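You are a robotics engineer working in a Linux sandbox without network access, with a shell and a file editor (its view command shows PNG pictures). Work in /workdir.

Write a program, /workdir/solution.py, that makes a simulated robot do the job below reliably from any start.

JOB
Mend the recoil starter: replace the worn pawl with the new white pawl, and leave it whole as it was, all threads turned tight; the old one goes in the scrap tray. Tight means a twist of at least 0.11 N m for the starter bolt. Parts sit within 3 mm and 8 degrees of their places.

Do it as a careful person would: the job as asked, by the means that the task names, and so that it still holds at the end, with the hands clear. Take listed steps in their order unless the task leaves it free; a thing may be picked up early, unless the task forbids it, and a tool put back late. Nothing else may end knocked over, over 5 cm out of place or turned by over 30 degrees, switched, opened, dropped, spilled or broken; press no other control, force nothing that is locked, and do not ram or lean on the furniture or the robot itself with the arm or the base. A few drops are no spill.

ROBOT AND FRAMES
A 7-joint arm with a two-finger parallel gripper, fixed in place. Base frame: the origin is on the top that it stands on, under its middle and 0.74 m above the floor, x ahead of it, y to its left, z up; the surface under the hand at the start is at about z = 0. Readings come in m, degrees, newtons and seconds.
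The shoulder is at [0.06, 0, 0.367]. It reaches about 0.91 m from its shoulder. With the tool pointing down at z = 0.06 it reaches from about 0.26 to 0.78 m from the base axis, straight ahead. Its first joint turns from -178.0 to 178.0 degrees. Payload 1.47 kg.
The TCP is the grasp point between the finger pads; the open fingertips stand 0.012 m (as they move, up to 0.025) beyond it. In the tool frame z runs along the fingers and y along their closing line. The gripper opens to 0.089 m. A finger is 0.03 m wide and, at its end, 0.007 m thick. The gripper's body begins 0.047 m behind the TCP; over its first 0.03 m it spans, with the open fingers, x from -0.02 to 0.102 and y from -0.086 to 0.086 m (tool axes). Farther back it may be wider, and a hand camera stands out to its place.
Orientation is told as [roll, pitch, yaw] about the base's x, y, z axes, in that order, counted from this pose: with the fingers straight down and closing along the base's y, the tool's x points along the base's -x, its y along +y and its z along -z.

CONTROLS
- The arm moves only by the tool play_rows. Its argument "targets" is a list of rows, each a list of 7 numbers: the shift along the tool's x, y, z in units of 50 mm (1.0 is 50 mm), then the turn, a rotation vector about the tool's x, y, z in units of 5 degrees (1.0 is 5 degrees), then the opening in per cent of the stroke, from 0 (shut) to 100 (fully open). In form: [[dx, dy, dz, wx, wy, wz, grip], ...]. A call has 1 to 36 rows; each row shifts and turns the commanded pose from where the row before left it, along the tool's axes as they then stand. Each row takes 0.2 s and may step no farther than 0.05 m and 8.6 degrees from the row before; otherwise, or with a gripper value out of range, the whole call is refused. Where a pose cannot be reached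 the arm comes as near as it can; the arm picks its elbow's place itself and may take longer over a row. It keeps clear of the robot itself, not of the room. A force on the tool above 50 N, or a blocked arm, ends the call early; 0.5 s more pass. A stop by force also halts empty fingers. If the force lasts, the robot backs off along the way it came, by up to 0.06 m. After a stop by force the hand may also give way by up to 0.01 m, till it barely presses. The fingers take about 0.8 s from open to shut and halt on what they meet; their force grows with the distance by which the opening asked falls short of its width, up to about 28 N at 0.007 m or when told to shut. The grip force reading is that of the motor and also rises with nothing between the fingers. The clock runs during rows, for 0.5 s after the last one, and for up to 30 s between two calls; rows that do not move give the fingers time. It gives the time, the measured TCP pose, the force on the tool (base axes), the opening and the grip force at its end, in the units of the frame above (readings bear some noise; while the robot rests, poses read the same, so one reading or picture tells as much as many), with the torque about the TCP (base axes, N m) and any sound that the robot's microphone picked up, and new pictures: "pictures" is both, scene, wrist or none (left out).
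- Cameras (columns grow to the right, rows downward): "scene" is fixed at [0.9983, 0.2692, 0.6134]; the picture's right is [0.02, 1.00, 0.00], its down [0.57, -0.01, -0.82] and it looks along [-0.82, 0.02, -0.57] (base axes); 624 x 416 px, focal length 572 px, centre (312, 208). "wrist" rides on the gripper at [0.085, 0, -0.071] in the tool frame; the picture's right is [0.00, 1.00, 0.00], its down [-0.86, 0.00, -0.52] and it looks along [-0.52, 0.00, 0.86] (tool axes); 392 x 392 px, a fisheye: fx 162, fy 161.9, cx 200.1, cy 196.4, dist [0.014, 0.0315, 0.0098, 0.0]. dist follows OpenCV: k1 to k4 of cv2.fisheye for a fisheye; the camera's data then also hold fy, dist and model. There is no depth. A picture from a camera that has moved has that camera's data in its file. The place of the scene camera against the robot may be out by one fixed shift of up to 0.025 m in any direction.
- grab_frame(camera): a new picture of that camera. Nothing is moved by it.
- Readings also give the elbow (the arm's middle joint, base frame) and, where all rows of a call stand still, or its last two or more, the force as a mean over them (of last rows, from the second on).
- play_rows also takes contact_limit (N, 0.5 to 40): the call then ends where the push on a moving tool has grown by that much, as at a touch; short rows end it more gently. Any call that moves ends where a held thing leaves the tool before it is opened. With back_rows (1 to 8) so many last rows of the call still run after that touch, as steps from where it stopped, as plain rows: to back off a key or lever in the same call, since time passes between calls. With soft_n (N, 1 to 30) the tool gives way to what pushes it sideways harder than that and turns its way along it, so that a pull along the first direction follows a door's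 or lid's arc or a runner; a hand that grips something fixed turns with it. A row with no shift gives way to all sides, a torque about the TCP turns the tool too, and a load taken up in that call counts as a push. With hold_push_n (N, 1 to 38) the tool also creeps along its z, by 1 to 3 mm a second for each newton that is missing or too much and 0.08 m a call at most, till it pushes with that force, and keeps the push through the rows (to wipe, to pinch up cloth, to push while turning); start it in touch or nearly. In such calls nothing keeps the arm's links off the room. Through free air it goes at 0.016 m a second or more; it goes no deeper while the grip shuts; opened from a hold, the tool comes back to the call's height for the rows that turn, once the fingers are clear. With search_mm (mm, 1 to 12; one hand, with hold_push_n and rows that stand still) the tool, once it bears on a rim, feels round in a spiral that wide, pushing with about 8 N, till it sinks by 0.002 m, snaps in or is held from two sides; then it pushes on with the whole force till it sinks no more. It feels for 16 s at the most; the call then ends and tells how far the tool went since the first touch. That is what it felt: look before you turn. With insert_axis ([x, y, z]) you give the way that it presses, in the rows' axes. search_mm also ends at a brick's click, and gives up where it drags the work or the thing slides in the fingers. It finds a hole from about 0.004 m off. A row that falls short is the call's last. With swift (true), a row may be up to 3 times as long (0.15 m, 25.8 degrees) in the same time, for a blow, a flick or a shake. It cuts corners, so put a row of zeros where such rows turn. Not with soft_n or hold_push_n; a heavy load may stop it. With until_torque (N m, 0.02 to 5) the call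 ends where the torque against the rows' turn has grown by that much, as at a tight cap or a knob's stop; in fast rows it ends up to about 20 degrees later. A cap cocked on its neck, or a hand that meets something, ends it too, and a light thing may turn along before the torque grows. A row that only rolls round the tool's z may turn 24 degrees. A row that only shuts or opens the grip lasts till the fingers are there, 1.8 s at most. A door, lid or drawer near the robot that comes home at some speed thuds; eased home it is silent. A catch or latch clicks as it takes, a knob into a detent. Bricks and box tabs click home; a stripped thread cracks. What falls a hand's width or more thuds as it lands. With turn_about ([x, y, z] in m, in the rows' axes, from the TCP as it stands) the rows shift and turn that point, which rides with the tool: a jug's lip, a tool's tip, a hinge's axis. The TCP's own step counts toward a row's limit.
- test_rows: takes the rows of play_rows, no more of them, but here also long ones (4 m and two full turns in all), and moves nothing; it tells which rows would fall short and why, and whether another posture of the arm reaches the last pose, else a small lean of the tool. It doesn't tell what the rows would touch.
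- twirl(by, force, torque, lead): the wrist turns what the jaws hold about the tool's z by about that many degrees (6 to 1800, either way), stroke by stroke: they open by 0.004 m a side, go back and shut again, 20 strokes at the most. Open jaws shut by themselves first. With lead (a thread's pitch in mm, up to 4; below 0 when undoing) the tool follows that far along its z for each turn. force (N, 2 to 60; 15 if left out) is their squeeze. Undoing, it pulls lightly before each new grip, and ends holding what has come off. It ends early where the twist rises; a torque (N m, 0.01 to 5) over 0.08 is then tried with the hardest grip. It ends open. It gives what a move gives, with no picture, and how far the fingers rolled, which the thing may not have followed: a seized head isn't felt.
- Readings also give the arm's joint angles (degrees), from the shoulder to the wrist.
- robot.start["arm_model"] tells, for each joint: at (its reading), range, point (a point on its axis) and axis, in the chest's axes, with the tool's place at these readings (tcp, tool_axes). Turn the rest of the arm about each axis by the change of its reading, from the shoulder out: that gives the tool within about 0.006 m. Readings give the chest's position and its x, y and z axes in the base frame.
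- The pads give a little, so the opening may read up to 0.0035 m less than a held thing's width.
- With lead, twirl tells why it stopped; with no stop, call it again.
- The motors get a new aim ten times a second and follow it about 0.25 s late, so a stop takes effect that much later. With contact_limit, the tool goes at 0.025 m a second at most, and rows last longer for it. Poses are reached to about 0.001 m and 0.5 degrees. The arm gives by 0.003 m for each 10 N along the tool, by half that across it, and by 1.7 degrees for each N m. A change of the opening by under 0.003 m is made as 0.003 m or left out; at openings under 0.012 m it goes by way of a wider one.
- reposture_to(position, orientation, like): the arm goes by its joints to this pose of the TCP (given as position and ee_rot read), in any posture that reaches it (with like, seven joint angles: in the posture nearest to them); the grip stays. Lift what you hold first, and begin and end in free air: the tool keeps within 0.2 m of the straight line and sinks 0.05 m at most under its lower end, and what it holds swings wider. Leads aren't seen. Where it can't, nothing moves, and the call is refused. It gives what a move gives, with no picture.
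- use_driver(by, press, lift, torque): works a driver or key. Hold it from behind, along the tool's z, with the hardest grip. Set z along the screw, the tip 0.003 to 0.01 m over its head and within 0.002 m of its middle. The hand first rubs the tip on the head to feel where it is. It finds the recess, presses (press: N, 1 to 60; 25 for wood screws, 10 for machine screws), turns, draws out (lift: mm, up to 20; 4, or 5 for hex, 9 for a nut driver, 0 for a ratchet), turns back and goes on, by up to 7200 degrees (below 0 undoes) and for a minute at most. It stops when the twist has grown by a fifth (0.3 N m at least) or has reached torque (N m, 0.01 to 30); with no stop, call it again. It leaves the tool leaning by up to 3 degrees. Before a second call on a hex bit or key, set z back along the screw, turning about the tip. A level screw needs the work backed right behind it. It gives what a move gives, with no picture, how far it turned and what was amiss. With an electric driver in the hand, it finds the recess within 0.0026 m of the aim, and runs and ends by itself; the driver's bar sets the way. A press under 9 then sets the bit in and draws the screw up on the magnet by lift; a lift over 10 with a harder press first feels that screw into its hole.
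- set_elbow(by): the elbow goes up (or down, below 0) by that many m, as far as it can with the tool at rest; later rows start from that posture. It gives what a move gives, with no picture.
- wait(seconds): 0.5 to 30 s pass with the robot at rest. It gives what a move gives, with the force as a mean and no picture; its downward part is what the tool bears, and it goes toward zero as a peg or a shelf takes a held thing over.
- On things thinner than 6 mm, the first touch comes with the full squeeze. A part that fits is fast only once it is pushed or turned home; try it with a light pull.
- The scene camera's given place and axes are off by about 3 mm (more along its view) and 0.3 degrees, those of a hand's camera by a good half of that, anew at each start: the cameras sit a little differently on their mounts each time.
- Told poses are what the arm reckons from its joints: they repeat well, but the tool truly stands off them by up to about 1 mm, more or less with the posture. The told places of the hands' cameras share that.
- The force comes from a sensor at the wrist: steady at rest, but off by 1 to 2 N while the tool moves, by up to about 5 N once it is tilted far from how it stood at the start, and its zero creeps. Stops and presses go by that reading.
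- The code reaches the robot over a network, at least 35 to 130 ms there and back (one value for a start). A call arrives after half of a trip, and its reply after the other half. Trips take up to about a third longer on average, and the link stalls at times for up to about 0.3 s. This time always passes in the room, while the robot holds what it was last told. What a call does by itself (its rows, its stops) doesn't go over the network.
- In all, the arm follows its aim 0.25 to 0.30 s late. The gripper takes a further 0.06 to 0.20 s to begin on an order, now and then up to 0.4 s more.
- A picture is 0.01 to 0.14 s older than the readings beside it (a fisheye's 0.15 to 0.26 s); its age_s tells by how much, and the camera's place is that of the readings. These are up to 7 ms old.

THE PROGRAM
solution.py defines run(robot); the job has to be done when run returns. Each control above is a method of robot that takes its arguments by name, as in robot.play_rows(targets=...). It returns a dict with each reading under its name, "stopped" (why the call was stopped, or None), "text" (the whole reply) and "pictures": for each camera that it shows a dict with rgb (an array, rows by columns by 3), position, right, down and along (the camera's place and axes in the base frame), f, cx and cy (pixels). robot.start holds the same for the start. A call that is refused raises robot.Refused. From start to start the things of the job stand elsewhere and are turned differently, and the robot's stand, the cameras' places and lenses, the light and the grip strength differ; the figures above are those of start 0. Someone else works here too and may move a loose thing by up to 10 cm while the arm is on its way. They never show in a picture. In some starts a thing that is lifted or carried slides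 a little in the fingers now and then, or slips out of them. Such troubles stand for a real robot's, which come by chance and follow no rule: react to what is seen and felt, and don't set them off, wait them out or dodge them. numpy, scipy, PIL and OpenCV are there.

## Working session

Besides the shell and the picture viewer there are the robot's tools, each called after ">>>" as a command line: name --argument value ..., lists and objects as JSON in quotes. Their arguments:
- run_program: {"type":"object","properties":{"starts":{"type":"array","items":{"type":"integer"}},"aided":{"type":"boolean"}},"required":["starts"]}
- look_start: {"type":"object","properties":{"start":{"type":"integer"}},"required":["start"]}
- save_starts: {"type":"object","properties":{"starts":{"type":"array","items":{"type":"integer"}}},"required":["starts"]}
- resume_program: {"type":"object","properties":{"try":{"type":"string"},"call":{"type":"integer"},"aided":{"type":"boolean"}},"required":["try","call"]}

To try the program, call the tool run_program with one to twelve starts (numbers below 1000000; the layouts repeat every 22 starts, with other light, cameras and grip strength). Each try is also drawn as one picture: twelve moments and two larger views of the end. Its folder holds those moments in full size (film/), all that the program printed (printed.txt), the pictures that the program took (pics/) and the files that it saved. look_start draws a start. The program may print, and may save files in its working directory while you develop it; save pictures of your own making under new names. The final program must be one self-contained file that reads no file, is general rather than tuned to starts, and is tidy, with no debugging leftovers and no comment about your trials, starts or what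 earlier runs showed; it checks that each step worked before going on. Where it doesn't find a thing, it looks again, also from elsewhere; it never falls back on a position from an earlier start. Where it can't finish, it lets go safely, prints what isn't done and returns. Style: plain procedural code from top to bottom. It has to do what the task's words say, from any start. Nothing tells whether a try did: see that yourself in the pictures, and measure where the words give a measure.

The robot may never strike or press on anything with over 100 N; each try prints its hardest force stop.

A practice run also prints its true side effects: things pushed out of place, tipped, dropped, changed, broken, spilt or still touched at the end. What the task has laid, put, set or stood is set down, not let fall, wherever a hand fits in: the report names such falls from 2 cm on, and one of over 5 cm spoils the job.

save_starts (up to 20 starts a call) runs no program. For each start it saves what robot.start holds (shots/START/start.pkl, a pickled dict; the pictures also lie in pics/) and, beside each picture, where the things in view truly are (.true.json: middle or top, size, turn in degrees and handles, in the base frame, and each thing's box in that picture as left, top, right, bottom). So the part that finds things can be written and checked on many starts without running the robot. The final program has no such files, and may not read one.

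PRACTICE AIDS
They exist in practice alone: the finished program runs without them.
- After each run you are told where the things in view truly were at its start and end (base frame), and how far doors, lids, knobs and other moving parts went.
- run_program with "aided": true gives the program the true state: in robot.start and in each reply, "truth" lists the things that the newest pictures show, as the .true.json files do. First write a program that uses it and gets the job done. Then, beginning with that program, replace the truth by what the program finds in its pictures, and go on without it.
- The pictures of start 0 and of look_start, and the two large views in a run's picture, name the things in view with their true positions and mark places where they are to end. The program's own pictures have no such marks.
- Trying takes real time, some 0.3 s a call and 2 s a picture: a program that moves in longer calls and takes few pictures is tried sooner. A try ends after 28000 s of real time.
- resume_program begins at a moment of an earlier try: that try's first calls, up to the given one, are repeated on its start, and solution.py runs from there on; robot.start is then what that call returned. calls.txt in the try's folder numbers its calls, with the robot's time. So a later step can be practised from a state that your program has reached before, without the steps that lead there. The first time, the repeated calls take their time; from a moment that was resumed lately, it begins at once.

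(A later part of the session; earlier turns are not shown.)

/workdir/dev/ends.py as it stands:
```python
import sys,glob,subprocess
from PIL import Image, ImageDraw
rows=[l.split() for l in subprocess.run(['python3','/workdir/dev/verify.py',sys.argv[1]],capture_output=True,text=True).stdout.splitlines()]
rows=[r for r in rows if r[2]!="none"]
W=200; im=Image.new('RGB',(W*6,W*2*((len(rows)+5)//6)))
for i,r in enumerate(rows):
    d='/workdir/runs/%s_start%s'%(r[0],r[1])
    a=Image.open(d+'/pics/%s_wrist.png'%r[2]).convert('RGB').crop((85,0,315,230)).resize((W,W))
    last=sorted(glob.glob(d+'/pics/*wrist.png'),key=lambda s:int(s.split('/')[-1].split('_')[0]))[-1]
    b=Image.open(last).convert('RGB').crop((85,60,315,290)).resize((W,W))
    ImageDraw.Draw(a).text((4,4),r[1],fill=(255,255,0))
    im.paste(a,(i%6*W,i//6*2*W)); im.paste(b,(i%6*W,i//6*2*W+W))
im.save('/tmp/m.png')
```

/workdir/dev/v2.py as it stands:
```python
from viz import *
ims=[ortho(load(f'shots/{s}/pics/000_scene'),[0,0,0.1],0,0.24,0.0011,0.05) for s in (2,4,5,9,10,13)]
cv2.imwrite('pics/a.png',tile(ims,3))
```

>>> run_program --starts '[187,188,189,190,191,192,193,194,195,196,197]'

```text
start 187: the program ran to its end; ended at 679 s after 319 calls; force stops 0; side effects: none; picture: runs/097_start187/film.png
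truly, at the start (base frame, m): recoil starter middle [0.367, 0.055, 0.031], turned -20.0 degrees; white pawl middle [0.739, 0.06, 0.011], turned -110.0 degrees; guide plate middle [0.359, 0.058, 0.051], turned -20.0 degrees; brake washer middle [0.359, 0.058, 0.059], turned -20.0 degrees; starter bolt middle [0.359, 0.058, 0.057], turned -20.0 degrees; scrap top [0.691, 0.17, 0.004], turned -1.0 degrees
truly, at the end (base frame, m): recoil starter middle [0.367, 0.054, 0.031], turned -21.0 degrees; guide plate middle [0.36, 0.058, 0.051], turned -21.0 degrees; brake washer middle [0.36, 0.058, 0.059], turned -21.0 degrees; starter bolt middle [0.36, 0.057, 0.057], turned 93.0 degrees; worn pawl middle [0.689, 0.185, 0.01], turned 9.0 degrees; scrap top [0.691, 0.17, 0.004], turned -1.0 degrees; pawl block middle [0.659, 0.029, 0.008], turned -1.0 degrees; starter leaflet middle [0.471, 0.413, 0.133], turned 0.0 degrees; scrap tray middle [0.691, 0.17, 0.015], turned -1.0 degrees
The bolt is tightened to 0.20 N m.
The starter is mended.

start 188: the program ran to its end; ended at 654 s after 311 calls; force stops 0; side effects: none; picture: runs/097_start188/film.png
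truly, at the start (base frame, m): recoil starter middle [0.383, 0.119, 0.031], turned -14.0 degrees; white pawl middle [0.525, 0.012, 0.011], turned -130.0 degrees; guide plate middle [0.375, 0.121, 0.051], turned -14.0 degrees; brake washer middle [0.375, 0.121, 0.059], turned -14.0 degrees; starter bolt middle [0.375, 0.121, 0.057], turned -14.0 degrees; scrap top [0.671, 0.172, 0.004], turned -2.0 degrees; starter leaflet middle [0.334, 0.363, 0.133], turned -4.0 degrees; pawl block middle [0.636, 0.033, 0.008], turned -2.0 degrees; scrap tray middle [0.671, 0.172, 0.015], turned -2.0 degrees
truly, at the end (base frame, m): recoil starter middle [0.382, 0.118, 0.031], turned -15.0 degrees; guide plate middle [0.374, 0.12, 0.051], turned -15.0 degrees; brake washer middle [0.374, 0.12, 0.059], turned -15.0 degrees; starter bolt middle [0.374, 0.12, 0.057], turned 106.0 degrees; worn pawl middle [0.672, 0.172, 0.011], turned -73.0 degrees; scrap top [0.671, 0.172, 0.004], turned -2.0 degrees; starter leaflet middle [0.334, 0.363, 0.133], turned -4.0 degrees; pawl block middle [0.636, 0.033, 0.008], turned -2.0 degrees; scrap tray middle [0.671, 0.172, 0.015], turned -2.0 degrees
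The bolt is tightened to 0.17 N m.
The starter is mended.

start 189: the program ran to its end; ended at 1249 s after 513 calls; force stops 0; side effects: none; picture: runs/097_start189/film.png
truly, at the start (base frame, m): recoil starter middle [0.329, -0.409, 0.031], turned 43.0 degrees; white pawl middle [0.2, 0.092, 0.011], turned 18.0 degrees; guide plate middle [0.323, -0.414, 0.051], turned 43.0 degrees; brake washer middle [0.323, -0.414, 0.059], turned 43.0 degrees; starter bolt middle [0.323, -0.414, 0.057], turned 43.0 degrees; worn pawl middle [0.336, -0.386, 0.032], turned 43.0 degrees; scrap top [0.231, -0.138, 0.004], turned 163.0 degrees; scrap tray middle [0.231, -0.138, 0.015], turned 163.0 degrees; pawl block middle [0.256, 0.066, 0.008], turned 124.0 degrees; starter leaflet middle [0.022, -0.407, 0.133], turned 92.0 degrees
truly, at the end (base frame, m): recoil starter middle [0.329, -0.408, 0.031], turned 40.0 degrees; guide plate middle [0.323, -0.414, 0.051], turned 39.0 degrees; brake washer middle [0.323, -0.414, 0.059], turned 39.0 degrees; starter bolt middle [0.323, -0.414, 0.057], turned 170.0 degrees; worn pawl middle [0.219, -0.146, 0.01], turned 134.0 degrees; scrap top [0.231, -0.138, 0.004], turned 163.0 degrees; starter leaflet middle [0.022, -0.407, 0.133], turned 92.0 degrees; scrap tray middle [0.231, -0.138, 0.015], turned 163.0 degrees; length of timber middle [0.168, -0.747, 0.019], turned -169.0 degrees
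Trying again: the pawl slipped from the fingers
Trying again: the bolt slipped from the fingers
Trying again: the bolt slipped from the fingers
The bolt is tightened to 0.18 N m.
The starter is mended.

start 190: the program ran to its end; ended at 674 s after 307 calls; force stops 0; side effects: none; picture: runs/097_start190/film.png
truly, at the start (base frame, m): recoil starter middle [0.313, 0.152, 0.031], turned 84.0 degrees; white pawl middle [0.473, 0.03, 0.011], turned -176.0 degrees; guide plate middle [0.312, 0.144, 0.051], turned 84.0 degrees; brake washer middle [0.312, 0.144, 0.059], turned 84.0 degrees; starter bolt middle [0.312, 0.144, 0.057], turned 84.0 degrees; scrap top [0.625, 0.277, 0.004], turned 8.0 degrees; starter leaflet middle [0.317, 0.483, 0.133], turned 10.0 degrees; scrap tray middle [0.625, 0.277, 0.015], turned 8.0 degrees; pawl block middle [0.616, 0.134, 0.008], turned 8.0 degrees
truly, at the end (base frame, m): recoil starter middle [0.314, 0.152, 0.031], turned 84.0 degrees; guide plate middle [0.312, 0.143, 0.051], turned 84.0 degrees; brake washer middle [0.313, 0.144, 0.059], turned 83.0 degrees; starter bolt middle [0.313, 0.144, 0.057], turned 170.0 degrees; worn pawl middle [0.631, 0.264, 0.01], turned -160.0 degrees; scrap top [0.625, 0.277, 0.004], turned 8.0 degrees; starter leaflet middle [0.317, 0.483, 0.133], turned 10.0 degrees; pawl block middle [0.615, 0.134, 0.008], turned 8.0 degrees; scrap tray middle [0.625, 0.277, 0.015], turned 8.0 degrees
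The bolt is tightened to 0.20 N m.
The starter is mended.

start 191: the program ran to its end; ended at 669 s after 310 calls; force stops 0; side effects: none; picture: runs/097_start191/film.png
truly, at the start (base frame, m): recoil starter middle [0.334, 0.089, 0.031], turned 3.0 degrees; white pawl middle [0.298, 0.075, 0.032], turned -177.0 degrees; white pawl middle [0.498, -0.085, 0.006], turned 100.0 degrees; guide plate middle [0.326, 0.088, 0.051], turned 3.0 degrees; brake washer middle [0.326, 0.088, 0.059], turned 3.0 degrees; starter bolt middle [0.326, 0.088, 0.057], turned 3.0 degrees; scrap top [0.665, 0.133, 0.004], turned -5.0 degrees; pawl block middle [0.532, -0.056, 0.008], turned -13.0 degrees; scrap tray middle [0.665, 0.133, 0.015], turned -5.0 degrees
truly, at the end (base frame, m): recoil starter middle [0.334, 0.089, 0.031], turned 6.0 degrees; guide plate middle [0.326, 0.089, 0.051], turned 6.0 degrees; brake washer middle [0.326, 0.089, 0.059], turned 5.0 degrees; starter bolt middle [0.326, 0.089, 0.057], turned 89.0 degrees; worn pawl middle [0.665, 0.134, 0.011], turned -77.0 degrees; scrap top [0.665, 0.133, 0.004], turned -5.0 degrees; pawl block middle [0.531, -0.056, 0.008], turned -13.0 degrees; starter leaflet middle [0.314, 0.403, 0.133], turned 1.0 degrees; scrap tray middle [0.665, 0.133, 0.015], turned -5.0 degrees
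The bolt is tightened to 0.18 N m.
The starter is mended.

start 192: the program ran to its end; ended at 673 s after 309 calls; force stops 0; side effects: none; picture: runs/097_start192/film.png
truly, at the start (base frame, m): recoil starter middle [0.253, -0.161, 0.031], turned -80.0 degrees; white pawl middle [0.41, -0.34, 0.011], turned 152.0 degrees; guide plate middle [0.252, -0.153, 0.051], turned -80.0 degrees; brake washer middle [0.252, -0.153, 0.059], turned -80.0 degrees; starter bolt middle [0.252, -0.153, 0.057], turned -80.0 degrees; scrap top [0.592, -0.328, 0.004], turned -45.0 degrees; pawl block middle [0.472, -0.407, 0.008], turned -45.0 degrees
truly, at the end (base frame, m): recoil starter middle [0.251, -0.16, 0.031], turned -85.0 degrees; white pawl middle [0.265, -0.18, 0.032], turned -84.0 degrees; guide plate middle [0.25, -0.152, 0.051], turned -85.0 degrees; brake washer middle [0.25, -0.152, 0.059], turned -86.0 degrees; starter bolt middle [0.25, -0.152, 0.057], turned 38.0 degrees; worn pawl middle [0.593, -0.33, 0.011], turned -120.0 degrees; scrap top [0.592, -0.328, 0.004], turned -45.0 degrees; starter leaflet middle [0.545, 0.039, 0.133], turned -53.0 degrees; pawl block middle [0.474, -0.407, 0.008], turned -44.0 degrees; scrap tray middle [0.592, -0.328, 0.015], turned -45.0 degrees
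The bolt is tightened to 0.21 N m.
The starter is mended.

start 193: the program ran to its end; ended at 651 s after 308 calls; force stops 0; side effects: none; picture: runs/097_start193/film.png
truly, at the start (base frame, m): recoil starter middle [0.302, 0.129, 0.031], turned 47.0 degrees; white pawl middle [0.519, -0.028, 0.011], turned -116.0 degrees; guide plate middle [0.297, 0.123, 0.051], turned 47.0 degrees; brake washer middle [0.297, 0.123, 0.059], turned 47.0 degrees; starter bolt middle [0.297, 0.123, 0.057], turned 47.0 degrees; worn pawl middle [0.308, 0.153, 0.032], turned 47.0 degrees; scrap top [0.565, 0.129, 0.004], turned -86.0 degrees; starter leaflet middle [0.367, 0.453, 0.133], turned 4.0 degrees; length of timber middle [-0.059, 0.354, 0.019], turned 90.0 degrees
truly, at the end (base frame, m): recoil starter middle [0.303, 0.129, 0.031], turned 47.0 degrees; guide plate middle [0.297, 0.124, 0.051], turned 48.0 degrees; brake washer middle [0.298, 0.123, 0.059], turned 47.0 degrees; starter bolt middle [0.297, 0.123, 0.057], turned 172.0 degrees; worn pawl middle [0.564, 0.128, 0.011], turned 105.0 degrees; scrap top [0.565, 0.129, 0.004], turned -86.0 degrees; scrap tray middle [0.565, 0.129, 0.015], turned -86.0 degrees; starter leaflet middle [0.367, 0.453, 0.133], turned 4.0 degrees; pawl block middle [0.656, 0.091, 0.008], turned 3.0 degrees
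The bolt is tightened to 0.16 N m.
The starter is mended.

start 194: the program ran to its end; ended at 694 s after 336 calls; force stops 0; side effects: none; picture: runs/097_start194/film.png
truly, at the start (base frame, m): recoil starter middle [0.371, 0.163, 0.031], turned 80.0 degrees; white pawl middle [0.376, 0.125, 0.032], turned -100.0 degrees; white pawl middle [0.572, 0.278, 0.011], turned 111.0 degrees; guide plate middle [0.369, 0.155, 0.051], turned 80.0 degrees; brake washer middle [0.369, 0.155, 0.059], turned 80.0 degrees; starter bolt middle [0.369, 0.155, 0.057], turned 80.0 degrees; scrap top [0.586, 0.341, 0.004], turned 14.0 degrees; pawl block middle [0.592, 0.198, 0.008], turned 14.0 degrees; scrap tray middle [0.586, 0.341, 0.015], turned 14.0 degrees
truly, at the end (base frame, m): recoil starter middle [0.371, 0.165, 0.031], turned 80.0 degrees; white pawl middle [0.375, 0.126, 0.032], turned -100.0 degrees; guide plate middle [0.369, 0.157, 0.051], turned 79.0 degrees; brake washer middle [0.369, 0.157, 0.059], turned 79.0 degrees; starter bolt middle [0.369, 0.157, 0.057], turned 169.0 degrees; worn pawl middle [0.585, 0.339, 0.011], turned 125.0 degrees; scrap top [0.586, 0.341, 0.004], turned 14.0 degrees; pawl block middle [0.591, 0.198, 0.008], turned 14.0 degrees; scrap tray middle [0.586, 0.341, 0.015], turned 14.0 degrees; starter leaflet middle [0.24, 0.505, 0.133], turned 19.0 degrees
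The bolt is tightened to 0.18 N m.
The starter is mended.

start 195: the program ran to its end; ended at 687 s after 311 calls; force stops 0; side effects: none; picture: runs/097_start195/film.png
truly, at the start (base frame, m): recoil starter middle [0.251, -0.116, 0.031], turned -51.0 degrees; white pawl middle [0.106, -0.294, 0.011], turned -124.0 degrees; guide plate middle [0.246, -0.109, 0.051], turned -51.0 degrees; brake washer middle [0.246, -0.109, 0.059], turned -51.0 degrees; starter bolt middle [0.246, -0.109, 0.057], turned -51.0 degrees; worn pawl middle [0.273, -0.124, 0.032], turned -51.0 degrees; scrap top [0.419, -0.28, 0.004], turned -56.0 degrees; pawl block middle [0.286, -0.333, 0.008], turned -56.0 degrees; scrap tray middle [0.419, -0.28, 0.015], turned -56.0 degrees
truly, at the end (base frame, m): recoil starter middle [0.249, -0.118, 0.031], turned -52.0 degrees; white pawl middle [0.271, -0.127, 0.032], turned -52.0 degrees; guide plate middle [0.244, -0.111, 0.051], turned -52.0 degrees; brake washer middle [0.244, -0.112, 0.059], turned -52.0 degrees; starter bolt middle [0.244, -0.111, 0.057], turned 49.0 degrees; worn pawl middle [0.421, -0.281, 0.011], turned -128.0 degrees; scrap top [0.419, -0.28, 0.004], turned -56.0 degrees; starter leaflet middle [0.421, 0.041, 0.133], turned -56.0 degrees; pawl block middle [0.286, -0.334, 0.008], turned -56.0 degrees; scrap tray middle [0.419, -0.28, 0.015], turned -56.0 degrees
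The bolt is tightened to 0.20 N m.
The starter is mended.

start 196: the program ran to its end; ended at 785 s after 368 calls; force stops 0; side effects: none; picture: runs/097_start196/film.png
truly, at the start (base frame, m): recoil starter middle [0.283, 0.202, 0.031], turned -34.0 degrees; white pawl middle [0.246, 0.213, 0.032], turned 146.0 degrees; white pawl middle [0.667, 0.177, 0.011], turned -110.0 degrees; guide plate middle [0.276, 0.207, 0.051], turned -34.0 degrees; brake washer middle [0.276, 0.207, 0.059], turned -34.0 degrees; starter bolt middle [0.276, 0.207, 0.057], turned -34.0 degrees; worn pawl middle [0.307, 0.2, 0.032], turned -34.0 degrees; scrap top [0.627, 0.297, 0.004], turned 8.0 degrees
truly, at the end (base frame, m): recoil starter middle [0.282, 0.202, 0.031], turned -31.0 degrees; white pawl middle [0.306, 0.201, 0.032], turned -30.0 degrees; guide plate middle [0.276, 0.206, 0.051], turned -31.0 degrees; brake washer middle [0.276, 0.206, 0.059], turned -32.0 degrees; starter bolt middle [0.275, 0.206, 0.057], turned 36.0 degrees; worn pawl middle [0.629, 0.298, 0.011], turned -62.0 degrees; scrap top [0.627, 0.297, 0.004], turned 8.0 degrees; starter leaflet middle [0.186, 0.461, 0.133], turned 12.0 degrees; pawl block middle [0.616, 0.154, 0.008], turned 8.0 degrees; scrap tray middle [0.627, 0.297, 0.015], turned 8.0 degrees
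Trying again: the bolt slipped from the fingers
The bolt is tightened to 0.23 N m.
The starter is mended.

start 197: the program ran to its end; ended at 764 s after 379 calls; force stops 0; side effects: none; picture: runs/097_start197/film.png
truly, at the start (base frame, m): recoil starter middle [0.228, -0.152, 0.031], turned -48.0 degrees; white pawl middle [0.259, -0.308, 0.011], turned 146.0 degrees; guide plate middle [0.223, -0.146, 0.051], turned -48.0 degrees; brake washer middle [0.223, -0.146, 0.059], turned -48.0 degrees; starter bolt middle [0.223, -0.146, 0.057], turned -48.0 degrees; worn pawl middle [0.251, -0.159, 0.032], turned -48.0 degrees; scrap top [0.456, -0.31, 0.004], turned -48.0 degrees; pawl block middle [0.332, -0.382, 0.008], turned -48.0 degrees; scrap tray middle [0.456, -0.31, 0.015], turned -48.0 degrees
truly, at the end (base frame, m): recoil starter middle [0.226, -0.152, 0.031], turned -49.0 degrees; white pawl middle [0.25, -0.16, 0.032], turned -50.0 degrees; guide plate middle [0.221, -0.146, 0.051], turned -49.0 degrees; brake washer middle [0.221, -0.146, 0.059], turned -50.0 degrees; starter bolt middle [0.221, -0.146, 0.057], turned 42.0 degrees; worn pawl middle [0.457, -0.311, 0.011], turned -126.0 degrees; scrap top [0.456, -0.31, 0.004], turned -48.0 degrees; starter leaflet middle [0.424, 0.034, 0.133], turned -60.0 degrees; pawl block middle [0.332, -0.381, 0.008], turned -48.0 degrees; scrap tray middle [0.456, -0.31, 0.015], turned -48.0 degrees
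Trying again: the plate is not in the fingers
The bolt is tightened to 0.16 N m.
The starter is mended.
```

```bash
cd /workdir; python3 dev/verify.py 097; python3 dev/ends.py 097
```

```text
097 187 236 0.67 0.9mm -0.2deg | 0.78 0.3mm -0.3deg
097 188 231 0.69 0.7mm -1.1deg | 0.69 0.2mm -0.5deg
097 189 318 0.73 0.4mm -0.4deg | 0.72 0.5mm -0.1deg
097 190 227 0.64 0.7mm -0.0deg | 0.89 0.7mm -0.4deg
097 191 217 0.77 0.7mm 1.0deg | 0.69 0.3mm 0.0deg
097 192 229 0.82 1.1mm -0.2deg | 0.88 0.3mm -0.0deg
097 193 229 0.71 0.5mm -0.3deg | 0.76 0.7mm -0.5deg
097 194 234 0.77 0.8mm 0.9deg | 0.81 0.7mm -0.1deg
097 195 230 0.69 0.4mm -0.3deg | 0.75 0.5mm -0.2deg
097 196 249 0.66 0.7mm 0.5deg | 0.63 0.1mm -0.1deg
097 197 265 0.70 1.1mm -1.9deg | 0.64 0.3mm -0.4deg
```

View /tmp/m.png

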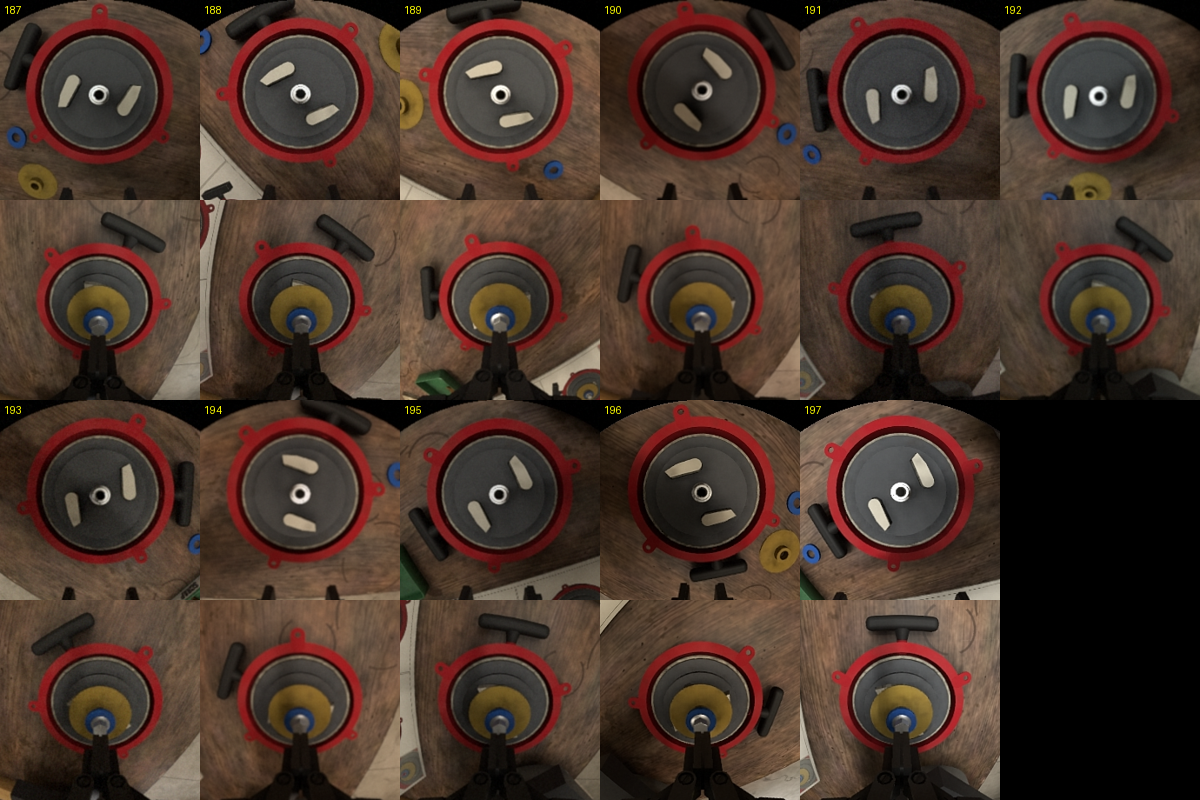

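>>> run_program --starts '[198,199,200,201,202,203,204,205,206,207,208]'

```text
start 198: the program ran to its end; ended at 680 s after 323 calls; force stops 0; side effects: none; picture: runs/098_start198/film.png
truly, at the start (base frame, m): recoil starter middle [0.244, 0.237, 0.031], turned 45.0 degrees; white pawl middle [0.332, 0.476, 0.011], turned 60.0 degrees; guide plate middle [0.238, 0.231, 0.051], turned 45.0 degrees; brake washer middle [0.238, 0.231, 0.059], turned 45.0 degrees; starter bolt middle [0.238, 0.231, 0.057], turned 45.0 degrees; worn pawl middle [0.25, 0.26, 0.032], turned 45.0 degrees; scrap top [0.435, 0.513, 0.004], turned 36.0 degrees; starter leaflet middle [0.118, 0.499, 0.133], turned 38.0 degrees; scrap tray middle [0.435, 0.513, 0.015], turned 36.0 degrees; pawl block middle [0.492, 0.382, 0.008], turned 36.0 degrees
truly, at the end (base frame, m): recoil starter middle [0.244, 0.236, 0.031], turned 46.0 degrees; guide plate middle [0.238, 0.231, 0.051], turned 46.0 degrees; brake washer middle [0.238, 0.231, 0.059], turned 45.0 degrees; starter bolt middle [0.238, 0.23, 0.057], turned 134.0 degrees; worn pawl middle [0.435, 0.514, 0.011], turned -36.0 degrees; scrap top [0.435, 0.513, 0.004], turned 36.0 degrees; starter leaflet middle [0.118, 0.499, 0.133], turned 38.0 degrees; pawl block middle [0.492, 0.381, 0.008], turned 35.0 degrees; scrap tray middle [0.435, 0.513, 0.015], turned 36.0 degrees
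The bolt is tightened to 0.18 N m.
The starter is mended.

start 199: the program ran to its end; ended at 715 s after 346 calls; force stops 0; side effects: none; picture: runs/098_start199/film.png
truly, at the start (base frame, m): recoil starter middle [0.483, 0.21, 0.031], turned 112.0 degrees; white pawl middle [0.283, 0.196, 0.011], turned 94.0 degrees; guide plate middle [0.486, 0.203, 0.051], turned 112.0 degrees; brake washer middle [0.486, 0.203, 0.059], turned 112.0 degrees; starter bolt middle [0.486, 0.203, 0.057], turned 112.0 degrees; scrap top [0.211, 0.287, 0.004], turned -28.0 degrees; starter leaflet middle [0.471, -0.056, 0.133], turned 175.0 degrees; scrap tray middle [0.211, 0.287, 0.015], turned -28.0 degrees
truly, at the end (base frame, m): recoil starter middle [0.484, 0.212, 0.031], turned 110.0 degrees; guide plate middle [0.487, 0.204, 0.051], turned 110.0 degrees; brake washer middle [0.487, 0.203, 0.059], turned 109.0 degrees; starter bolt middle [0.486, 0.204, 0.057], turned -132.0 degrees; worn pawl middle [0.217, 0.291, 0.01], turned -53.0 degrees; scrap top [0.211, 0.287, 0.004], turned -28.0 degrees; starter leaflet middle [0.471, -0.056, 0.133], turned 175.0 degrees; scrap tray middle [0.211, 0.287, 0.015], turned -28.0 degrees; length of timber middle [0.765, -0.053, 0.019], turned -96.0 degrees
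Trying again: the block is not where it seems to be
The bolt is tightened to 0.18 N m.
The starter is mended.

start 200: the program ran to its end; ended at 830 s after 382 calls; force stops 0; side effects: none; picture: runs/098_start200/film.png
truly, at the start (base frame, m): recoil starter middle [0.305, 0.154, 0.031], turned -7.0 degrees; white pawl middle [0.589, 0.101, 0.011], turned 150.0 degrees; guide plate middle [0.297, 0.156, 0.051], turned -7.0 degrees; brake washer middle [0.297, 0.156, 0.059], turned -7.0 degrees; starter bolt middle [0.297, 0.156, 0.057], turned -7.0 degrees; worn pawl middle [0.328, 0.164, 0.032], turned -7.0 degrees; scrap top [0.598, 0.297, 0.004], turned 11.0 degrees; starter leaflet middle [0.281, 0.461, 0.133], turned 27.0 degrees
truly, at the end (base frame, m): recoil starter middle [0.306, 0.155, 0.031], turned -7.0 degrees; white pawl middle [0.327, 0.165, 0.032], turned -5.0 degrees; guide plate middle [0.297, 0.156, 0.051], turned -7.0 degrees; brake washer middle [0.298, 0.157, 0.059], turned 132.0 degrees; starter bolt middle [0.298, 0.156, 0.057], turned 104.0 degrees; worn pawl middle [0.601, 0.299, 0.011], turned -59.0 degrees; scrap top [0.598, 0.297, 0.004], turned 11.0 degrees; starter leaflet middle [0.281, 0.461, 0.133], turned 27.0 degrees; pawl block middle [0.596, 0.154, 0.008], turned 11.0 degrees; scrap tray middle [0.598, 0.297, 0.015], turned 11.0 degrees
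Trying again: the washer slipped from the fingers
Trying again: the washer is not in the fingers
The bolt is tightened to 0.16 N m.
The starter is mended.

start 201: the program ran to its end; ended at 819 s after 375 calls; force stops 0; side effects: none; picture: runs/098_start201/film.png
truly, at the start (base frame, m): recoil starter middle [0.409, 0.254, 0.031], turned 164.0 degrees; white pawl middle [0.37, 0.124, 0.011], turned 69.0 degrees; guide plate middle [0.417, 0.251, 0.051], turned 164.0 degrees; brake washer middle [0.417, 0.251, 0.059], turned 164.0 degrees; starter bolt middle [0.417, 0.251, 0.057], turned 164.0 degrees; scrap top [0.182, 0.207, 0.004], turned 88.0 degrees; scrap tray middle [0.182, 0.207, 0.015], turned 88.0 degrees
truly, at the end (base frame, m): recoil starter middle [0.408, 0.254, 0.031], turned 161.0 degrees; guide plate middle [0.416, 0.251, 0.051], turned 169.0 degrees; brake washer middle [0.416, 0.252, 0.059], turned -41.0 degrees; starter bolt middle [0.416, 0.252, 0.057], turned -63.0 degrees; worn pawl middle [0.181, 0.195, 0.01], turned -170.0 degrees; scrap top [0.182, 0.207, 0.004], turned 88.0 degrees; scrap tray middle [0.182, 0.207, 0.015], turned 88.0 degrees; starter leaflet middle [0.39, -0.128, 0.133], turned 160.0 degrees; pawl block middle [0.077, 0.261, 0.008], turned 177.0 degrees
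Trying again: the pawl slipped from the fingers
Trying again: the washer slipped from the fingers
The bolt is tightened to 0.18 N m.
The starter is mended.

start 202: the program ran to its end; ended at 681 s after 321 calls; force stops 0; side effects: none; picture: runs/098_start202/film.png
truly, at the start (base frame, m): recoil starter middle [0.284, 0.329, 0.031], turned 41.0 degrees; white pawl middle [0.428, 0.234, 0.011], turned 147.0 degrees; guide plate middle [0.278, 0.324, 0.051], turned 41.0 degrees; brake washer middle [0.278, 0.324, 0.059], turned 41.0 degrees; starter bolt middle [0.278, 0.324, 0.057], turned 41.0 degrees; scrap top [0.456, 0.523, 0.004], turned 34.0 degrees; starter leaflet middle [0.007, 0.518, 0.133], turned 36.0 degrees
truly, at the end (base frame, m): recoil starter middle [0.284, 0.329, 0.031], turned 42.0 degrees; guide plate middle [0.278, 0.324, 0.051], turned 42.0 degrees; brake washer middle [0.279, 0.324, 0.059], turned 41.0 degrees; starter bolt middle [0.278, 0.324, 0.057], turned 140.0 degrees; worn pawl middle [0.456, 0.523, 0.011], turned -37.0 degrees; scrap top [0.456, 0.523, 0.004], turned 34.0 degrees; pawl block middle [0.51, 0.391, 0.008], turned 34.0 degrees; scrap tray middle [0.456, 0.523, 0.015], turned 34.0 degrees; starter leaflet middle [0.007, 0.518, 0.133], turned 36.0 degrees
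The bolt is tightened to 0.16 N m.
The starter is mended.

start 203: the program ran to its end; ended at 744 s after 368 calls; force stops 0; side effects: none; picture: runs/098_start203/film.png
truly, at the start (base frame, m): recoil starter middle [0.232, 0.251, 0.031], turned 1.0 degrees; white pawl middle [0.371, 0.406, 0.011], turned -60.0 degrees; guide plate middle [0.224, 0.251, 0.051], turned 1.0 degrees; brake washer middle [0.224, 0.251, 0.059], turned 1.0 degrees; starter bolt middle [0.224, 0.251, 0.057], turned 1.0 degrees; worn pawl middle [0.253, 0.263, 0.032], turned 1.0 degrees; scrap top [0.437, 0.547, 0.004], turned 35.0 degrees; pawl block middle [0.493, 0.416, 0.008], turned 35.0 degrees
truly, at the end (base frame, m): recoil starter middle [0.232, 0.25, 0.031], turned 5.0 degrees; white pawl middle [0.251, 0.264, 0.032], turned 6.0 degrees; guide plate middle [0.224, 0.25, 0.051], turned 4.0 degrees; brake washer middle [0.224, 0.25, 0.059], turned 5.0 degrees; starter bolt middle [0.224, 0.25, 0.057], turned 143.0 degrees; worn pawl middle [0.44, 0.548, 0.011], turned -50.0 degrees; scrap top [0.437, 0.547, 0.004], turned 35.0 degrees; pawl block middle [0.493, 0.416, 0.008], turned 35.0 degrees; starter leaflet middle [0.123, 0.612, 0.133], turned 35.0 degrees; scrap tray middle [0.437, 0.547, 0.015], turned 35.0 degrees
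The bolt is tightened to 0.17 N m.
The starter is mended.

start 204: the program ran to its end; ended at 679 s after 329 calls; force stops 0; side effects: none; picture: runs/098_start204/film.png
truly, at the start (base frame, m): recoil starter middle [0.295, 0.364, 0.031], turned -8.0 degrees; white pawl middle [0.256, 0.358, 0.032], turned 172.0 degrees; white pawl middle [0.602, 0.495, 0.011], turned 87.0 degrees; guide plate middle [0.287, 0.366, 0.051], turned -8.0 degrees; brake washer middle [0.287, 0.366, 0.059], turned -8.0 degrees; starter bolt middle [0.287, 0.366, 0.057], turned -8.0 degrees; scrap top [0.445, 0.586, 0.004], turned 37.0 degrees
truly, at the end (base frame, m): recoil starter middle [0.296, 0.365, 0.031], turned -9.0 degrees; guide plate middle [0.289, 0.366, 0.051], turned -10.0 degrees; brake washer middle [0.288, 0.366, 0.059], turned -10.0 degrees; starter bolt middle [0.288, 0.366, 0.057], turned 79.0 degrees; worn pawl middle [0.446, 0.586, 0.011], turned -137.0 degrees; scrap top [0.445, 0.586, 0.004], turned 37.0 degrees; pawl block middle [0.504, 0.457, 0.008], turned 37.0 degrees; starter leaflet middle [0.007, 0.49, 0.133], turned 32.0 degrees; scrap tray middle [0.445, 0.586, 0.015], turned 37.0 degrees
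The bolt is tightened to 0.18 N m.
The starter is mended.

start 205: the program ran to its end; ended at 703 s after 345 calls; force stops 0; side effects: none; picture: runs/098_start205/film.png
truly, at the start (base frame, m): recoil starter middle [0.377, 0.257, 0.031], turned 35.0 degrees; white pawl middle [0.576, 0.325, 0.011], turned 83.0 degrees; guide plate middle [0.371, 0.252, 0.051], turned 35.0 degrees; brake washer middle [0.371, 0.252, 0.059], turned 35.0 degrees; starter bolt middle [0.371, 0.252, 0.057], turned 35.0 degrees; worn pawl middle [0.388, 0.279, 0.032], turned 35.0 degrees; scrap top [0.497, 0.511, 0.004], turned 31.0 degrees; pawl block middle [0.543, 0.375, 0.008], turned 31.0 degrees; scrap tray middle [0.497, 0.511, 0.015], turned 31.0 degrees; starter leaflet middle [0.038, 0.533, 0.133], turned 23.0 degrees
truly, at the end (base frame, m): recoil starter middle [0.378, 0.259, 0.031], turned 34.0 degrees; white pawl middle [0.389, 0.281, 0.032], turned 34.0 degrees; guide plate middle [0.372, 0.255, 0.051], turned 34.0 degrees; brake washer middle [0.372, 0.254, 0.059], turned 33.0 degrees; starter bolt middle [0.371, 0.254, 0.057], turned 123.0 degrees; worn pawl middle [0.5, 0.512, 0.011], turned -37.0 degrees; scrap top [0.497, 0.511, 0.004], turned 31.0 degrees; pawl block middle [0.543, 0.374, 0.008], turned 31.0 degrees; scrap tray middle [0.497, 0.511, 0.015], turned 31.0 degrees; starter leaflet middle [0.038, 0.533, 0.133], turned 23.0 degrees
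The bolt is tightened to 0.17 N m.
The starter is mended.

start 206: the program ran to its end; ended at 716 s after 356 calls; force stops 0; side effects: none; picture: runs/098_start206/film.png
truly, at the start (base frame, m): recoil starter middle [0.302, 0.331, 0.031], turned 31.0 degrees; white pawl middle [0.276, 0.302, 0.032], turned -149.0 degrees; white pawl middle [0.547, 0.359, 0.011], turned -172.0 degrees; guide plate middle [0.295, 0.327, 0.051], turned 31.0 degrees; brake washer middle [0.295, 0.327, 0.059], turned 31.0 degrees; starter bolt middle [0.295, 0.327, 0.057], turned 31.0 degrees; scrap top [0.43, 0.542, 0.004], turned 37.0 degrees; pawl block middle [0.491, 0.413, 0.008], turned 37.0 degrees
truly, at the end (base frame, m): recoil starter middle [0.299, 0.331, 0.031], turned 30.0 degrees; white pawl middle [0.311, 0.351, 0.032], turned 29.0 degrees; guide plate middle [0.292, 0.326, 0.051], turned 36.0 degrees; brake washer middle [0.292, 0.327, 0.059], turned 23.0 degrees; starter bolt middle [0.291, 0.327, 0.057], turned 135.0 degrees; worn pawl middle [0.418, 0.55, 0.01], turned 49.0 degrees; scrap top [0.43, 0.542, 0.004], turned 37.0 degrees; pawl block middle [0.49, 0.412, 0.008], turned 37.0 degrees; scrap tray middle [0.43, 0.542, 0.015], turned 37.0 degrees; starter leaflet middle [-0.017, 0.468, 0.133], turned 26.0 degrees
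Trying again: the plate is not in the fingers
The bolt is tightened to 0.20 N m.
The starter is mended.

start 207: the program ran to its end; ended at 816 s after 375 calls; force stops 0; side effects: none; picture: runs/098_start207/film.png
truly, at the start (base frame, m): recoil starter middle [0.028, -0.239, 0.031], turned -97.0 degrees; white pawl middle [0.098, -0.68, 0.011], turned 111.0 degrees; guide plate middle [0.029, -0.231, 0.051], turned -97.0 degrees; brake washer middle [0.029, -0.231, 0.059], turned -97.0 degrees; starter bolt middle [0.029, -0.231, 0.057], turned -97.0 degrees; worn pawl middle [0.037, -0.262, 0.032], turned -97.0 degrees; scrap top [0.099, -0.51, 0.004], turned 1.0 degrees; scrap tray middle [0.099, -0.51, 0.015], turned 1.0 degrees; pawl block middle [0.016, -0.615, 0.008], turned -91.0 degrees; starter leaflet middle [0.333, -0.37, 0.133], turned -97.0 degrees
truly, at the end (base frame, m): recoil starter middle [0.028, -0.24, 0.031], turned -98.0 degrees; guide plate middle [0.03, -0.232, 0.051], turned -97.0 degrees; brake washer middle [0.029, -0.233, 0.059], turned -98.0 degrees; starter bolt middle [0.03, -0.232, 0.057], turned 103.0 degrees; worn pawl middle [0.1, -0.511, 0.011], turned -173.0 degrees; scrap top [0.099, -0.51, 0.004], turned 1.0 degrees; starter leaflet middle [0.333, -0.37, 0.133], turned -97.0 degrees; scrap tray middle [0.099, -0.51, 0.015], turned 1.0 degrees; pawl block middle [0.016, -0.615, 0.008], turned -92.0 degrees
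Trying again: the bolt slipped from the fingers
Trying again: the bolt slipped from the fingers
The bolt is tightened to 0.19 N m.
The starter is mended.

start 208: the program ran to its end; ended at 657 s after 312 calls; force stops 0; side effects: none; picture: runs/098_start208/film.png
truly, at the start (base frame, m): recoil starter middle [0.13, -0.223, 0.031], turned -48.0 degrees; white pawl middle [0.514, -0.603, 0.011], turned 73.0 degrees; guide plate middle [0.125, -0.217, 0.051], turned -48.0 degrees; brake washer middle [0.125, -0.217, 0.059], turned -48.0 degrees; starter bolt middle [0.125, -0.217, 0.057], turned -48.0 degrees; scrap top [0.372, -0.277, 0.004], turned 115.0 degrees; scrap tray middle [0.372, -0.277, 0.015], turned 115.0 degrees; pawl block middle [0.365, -0.521, 0.008], turned -59.0 degrees
truly, at the end (base frame, m): recoil starter middle [0.13, -0.223, 0.031], turned -47.0 degrees; guide plate middle [0.125, -0.217, 0.051], turned -47.0 degrees; brake washer middle [0.125, -0.217, 0.059], turned -48.0 degrees; starter bolt middle [0.125, -0.217, 0.057], turned 71.0 degrees; worn pawl middle [0.371, -0.275, 0.011], turned 35.0 degrees; scrap top [0.372, -0.277, 0.004], turned 115.0 degrees; scrap tray middle [0.372, -0.277, 0.015], turned 115.0 degrees; pawl block middle [0.365, -0.52, 0.008], turned -59.0 degrees
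The bolt is tightened to 0.16 N m.
The starter is mended.
```

```bash
cd /workdir; python3 dev/verify.py 098; python3 dev/ends.py 098; cmp solution.py keep/v9.py && echo same; grep -n "#" solution.py | grep -i "start [0-9]\|trial\|run [0-9]\|debug"; grep -c "open(\|truth" solution.py
```

```text
098 198 227 0.81 0.5mm -0.4deg | 0.71 0.4mm -0.2deg
098 199 229 0.72 0.8mm -1.1deg | 0.73 0.7mm -0.2deg
098 200 228 0.69 0.6mm 1.2deg | 0.72 0.5mm -0.2deg
098 201 292 0.69 0.8mm 0.1deg | 0.71 0.6mm -0.1deg
098 202 238 0.69 0.1mm 1.1deg | 0.74 0.5mm -0.2deg
098 203 236 0.75 0.4mm 1.6deg | 0.83 0.5mm -0.3deg
098 204 246 0.69 0.3mm 0.7deg | 0.71 0.7mm -0.5deg
098 205 250 0.70 0.7mm -0.0deg | 0.76 0.3mm 0.2deg
098 206 274 0.76 1.0mm -0.7deg | 0.83 0.6mm -0.2deg
098 207 285 0.80 1.0mm -0.5deg | 0.70 0.4mm 0.0deg
098 208 231 0.80 0.9mm -1.9deg | 0.83 0.8mm 0.8deg
same
0
```

View /tmp/m.png

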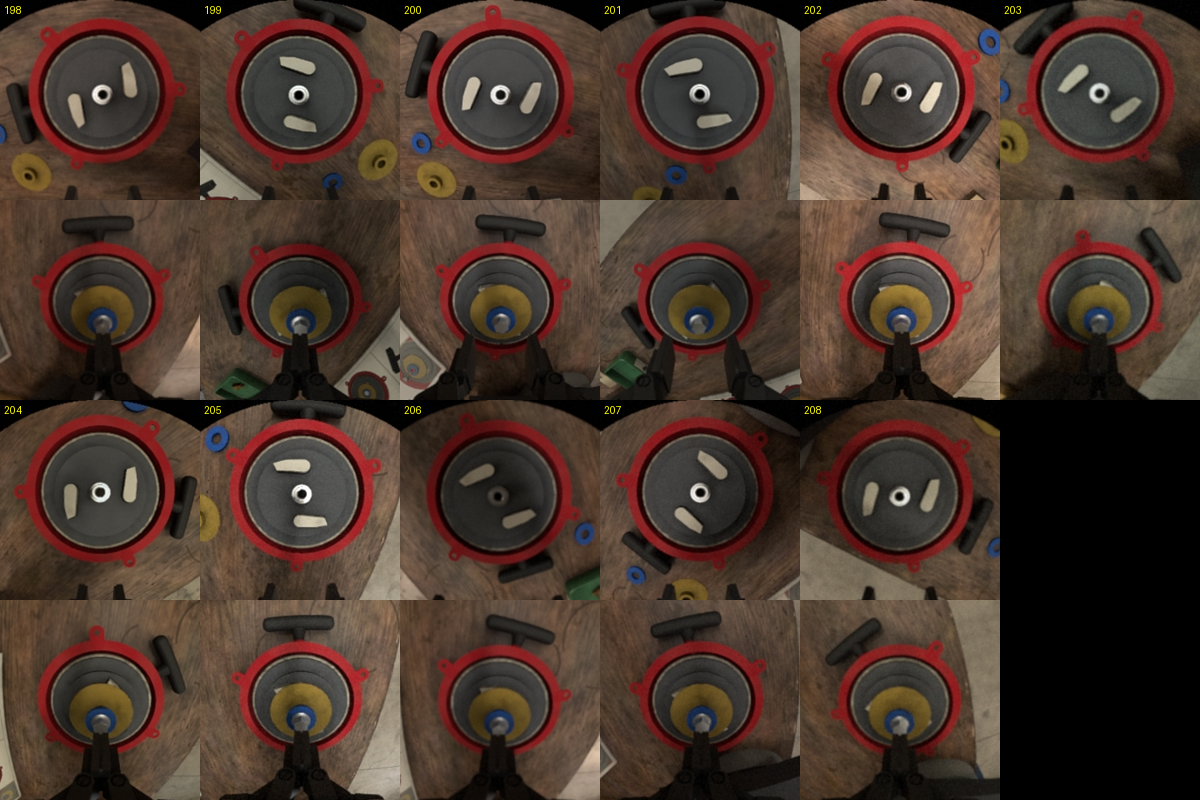

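```bash
cd /workdir && cmp solution.py keep/v9.py && echo identical && python3 -m py_compile solution.py && echo compiles && wc -l solution.py && grep -nE "open\(|imwrite|imread|pickle|truth|\.save\(|np\.load" solution.py; grep -nE "^(import|from) " solution.py
```

```text
identical
compiles
1952 solution.py
8:import cv2
9:import numpy as np
10:from scipy import ndimage
11:from scipy.optimize import least_squares
12:from scipy.spatial.transform import Rotation
```

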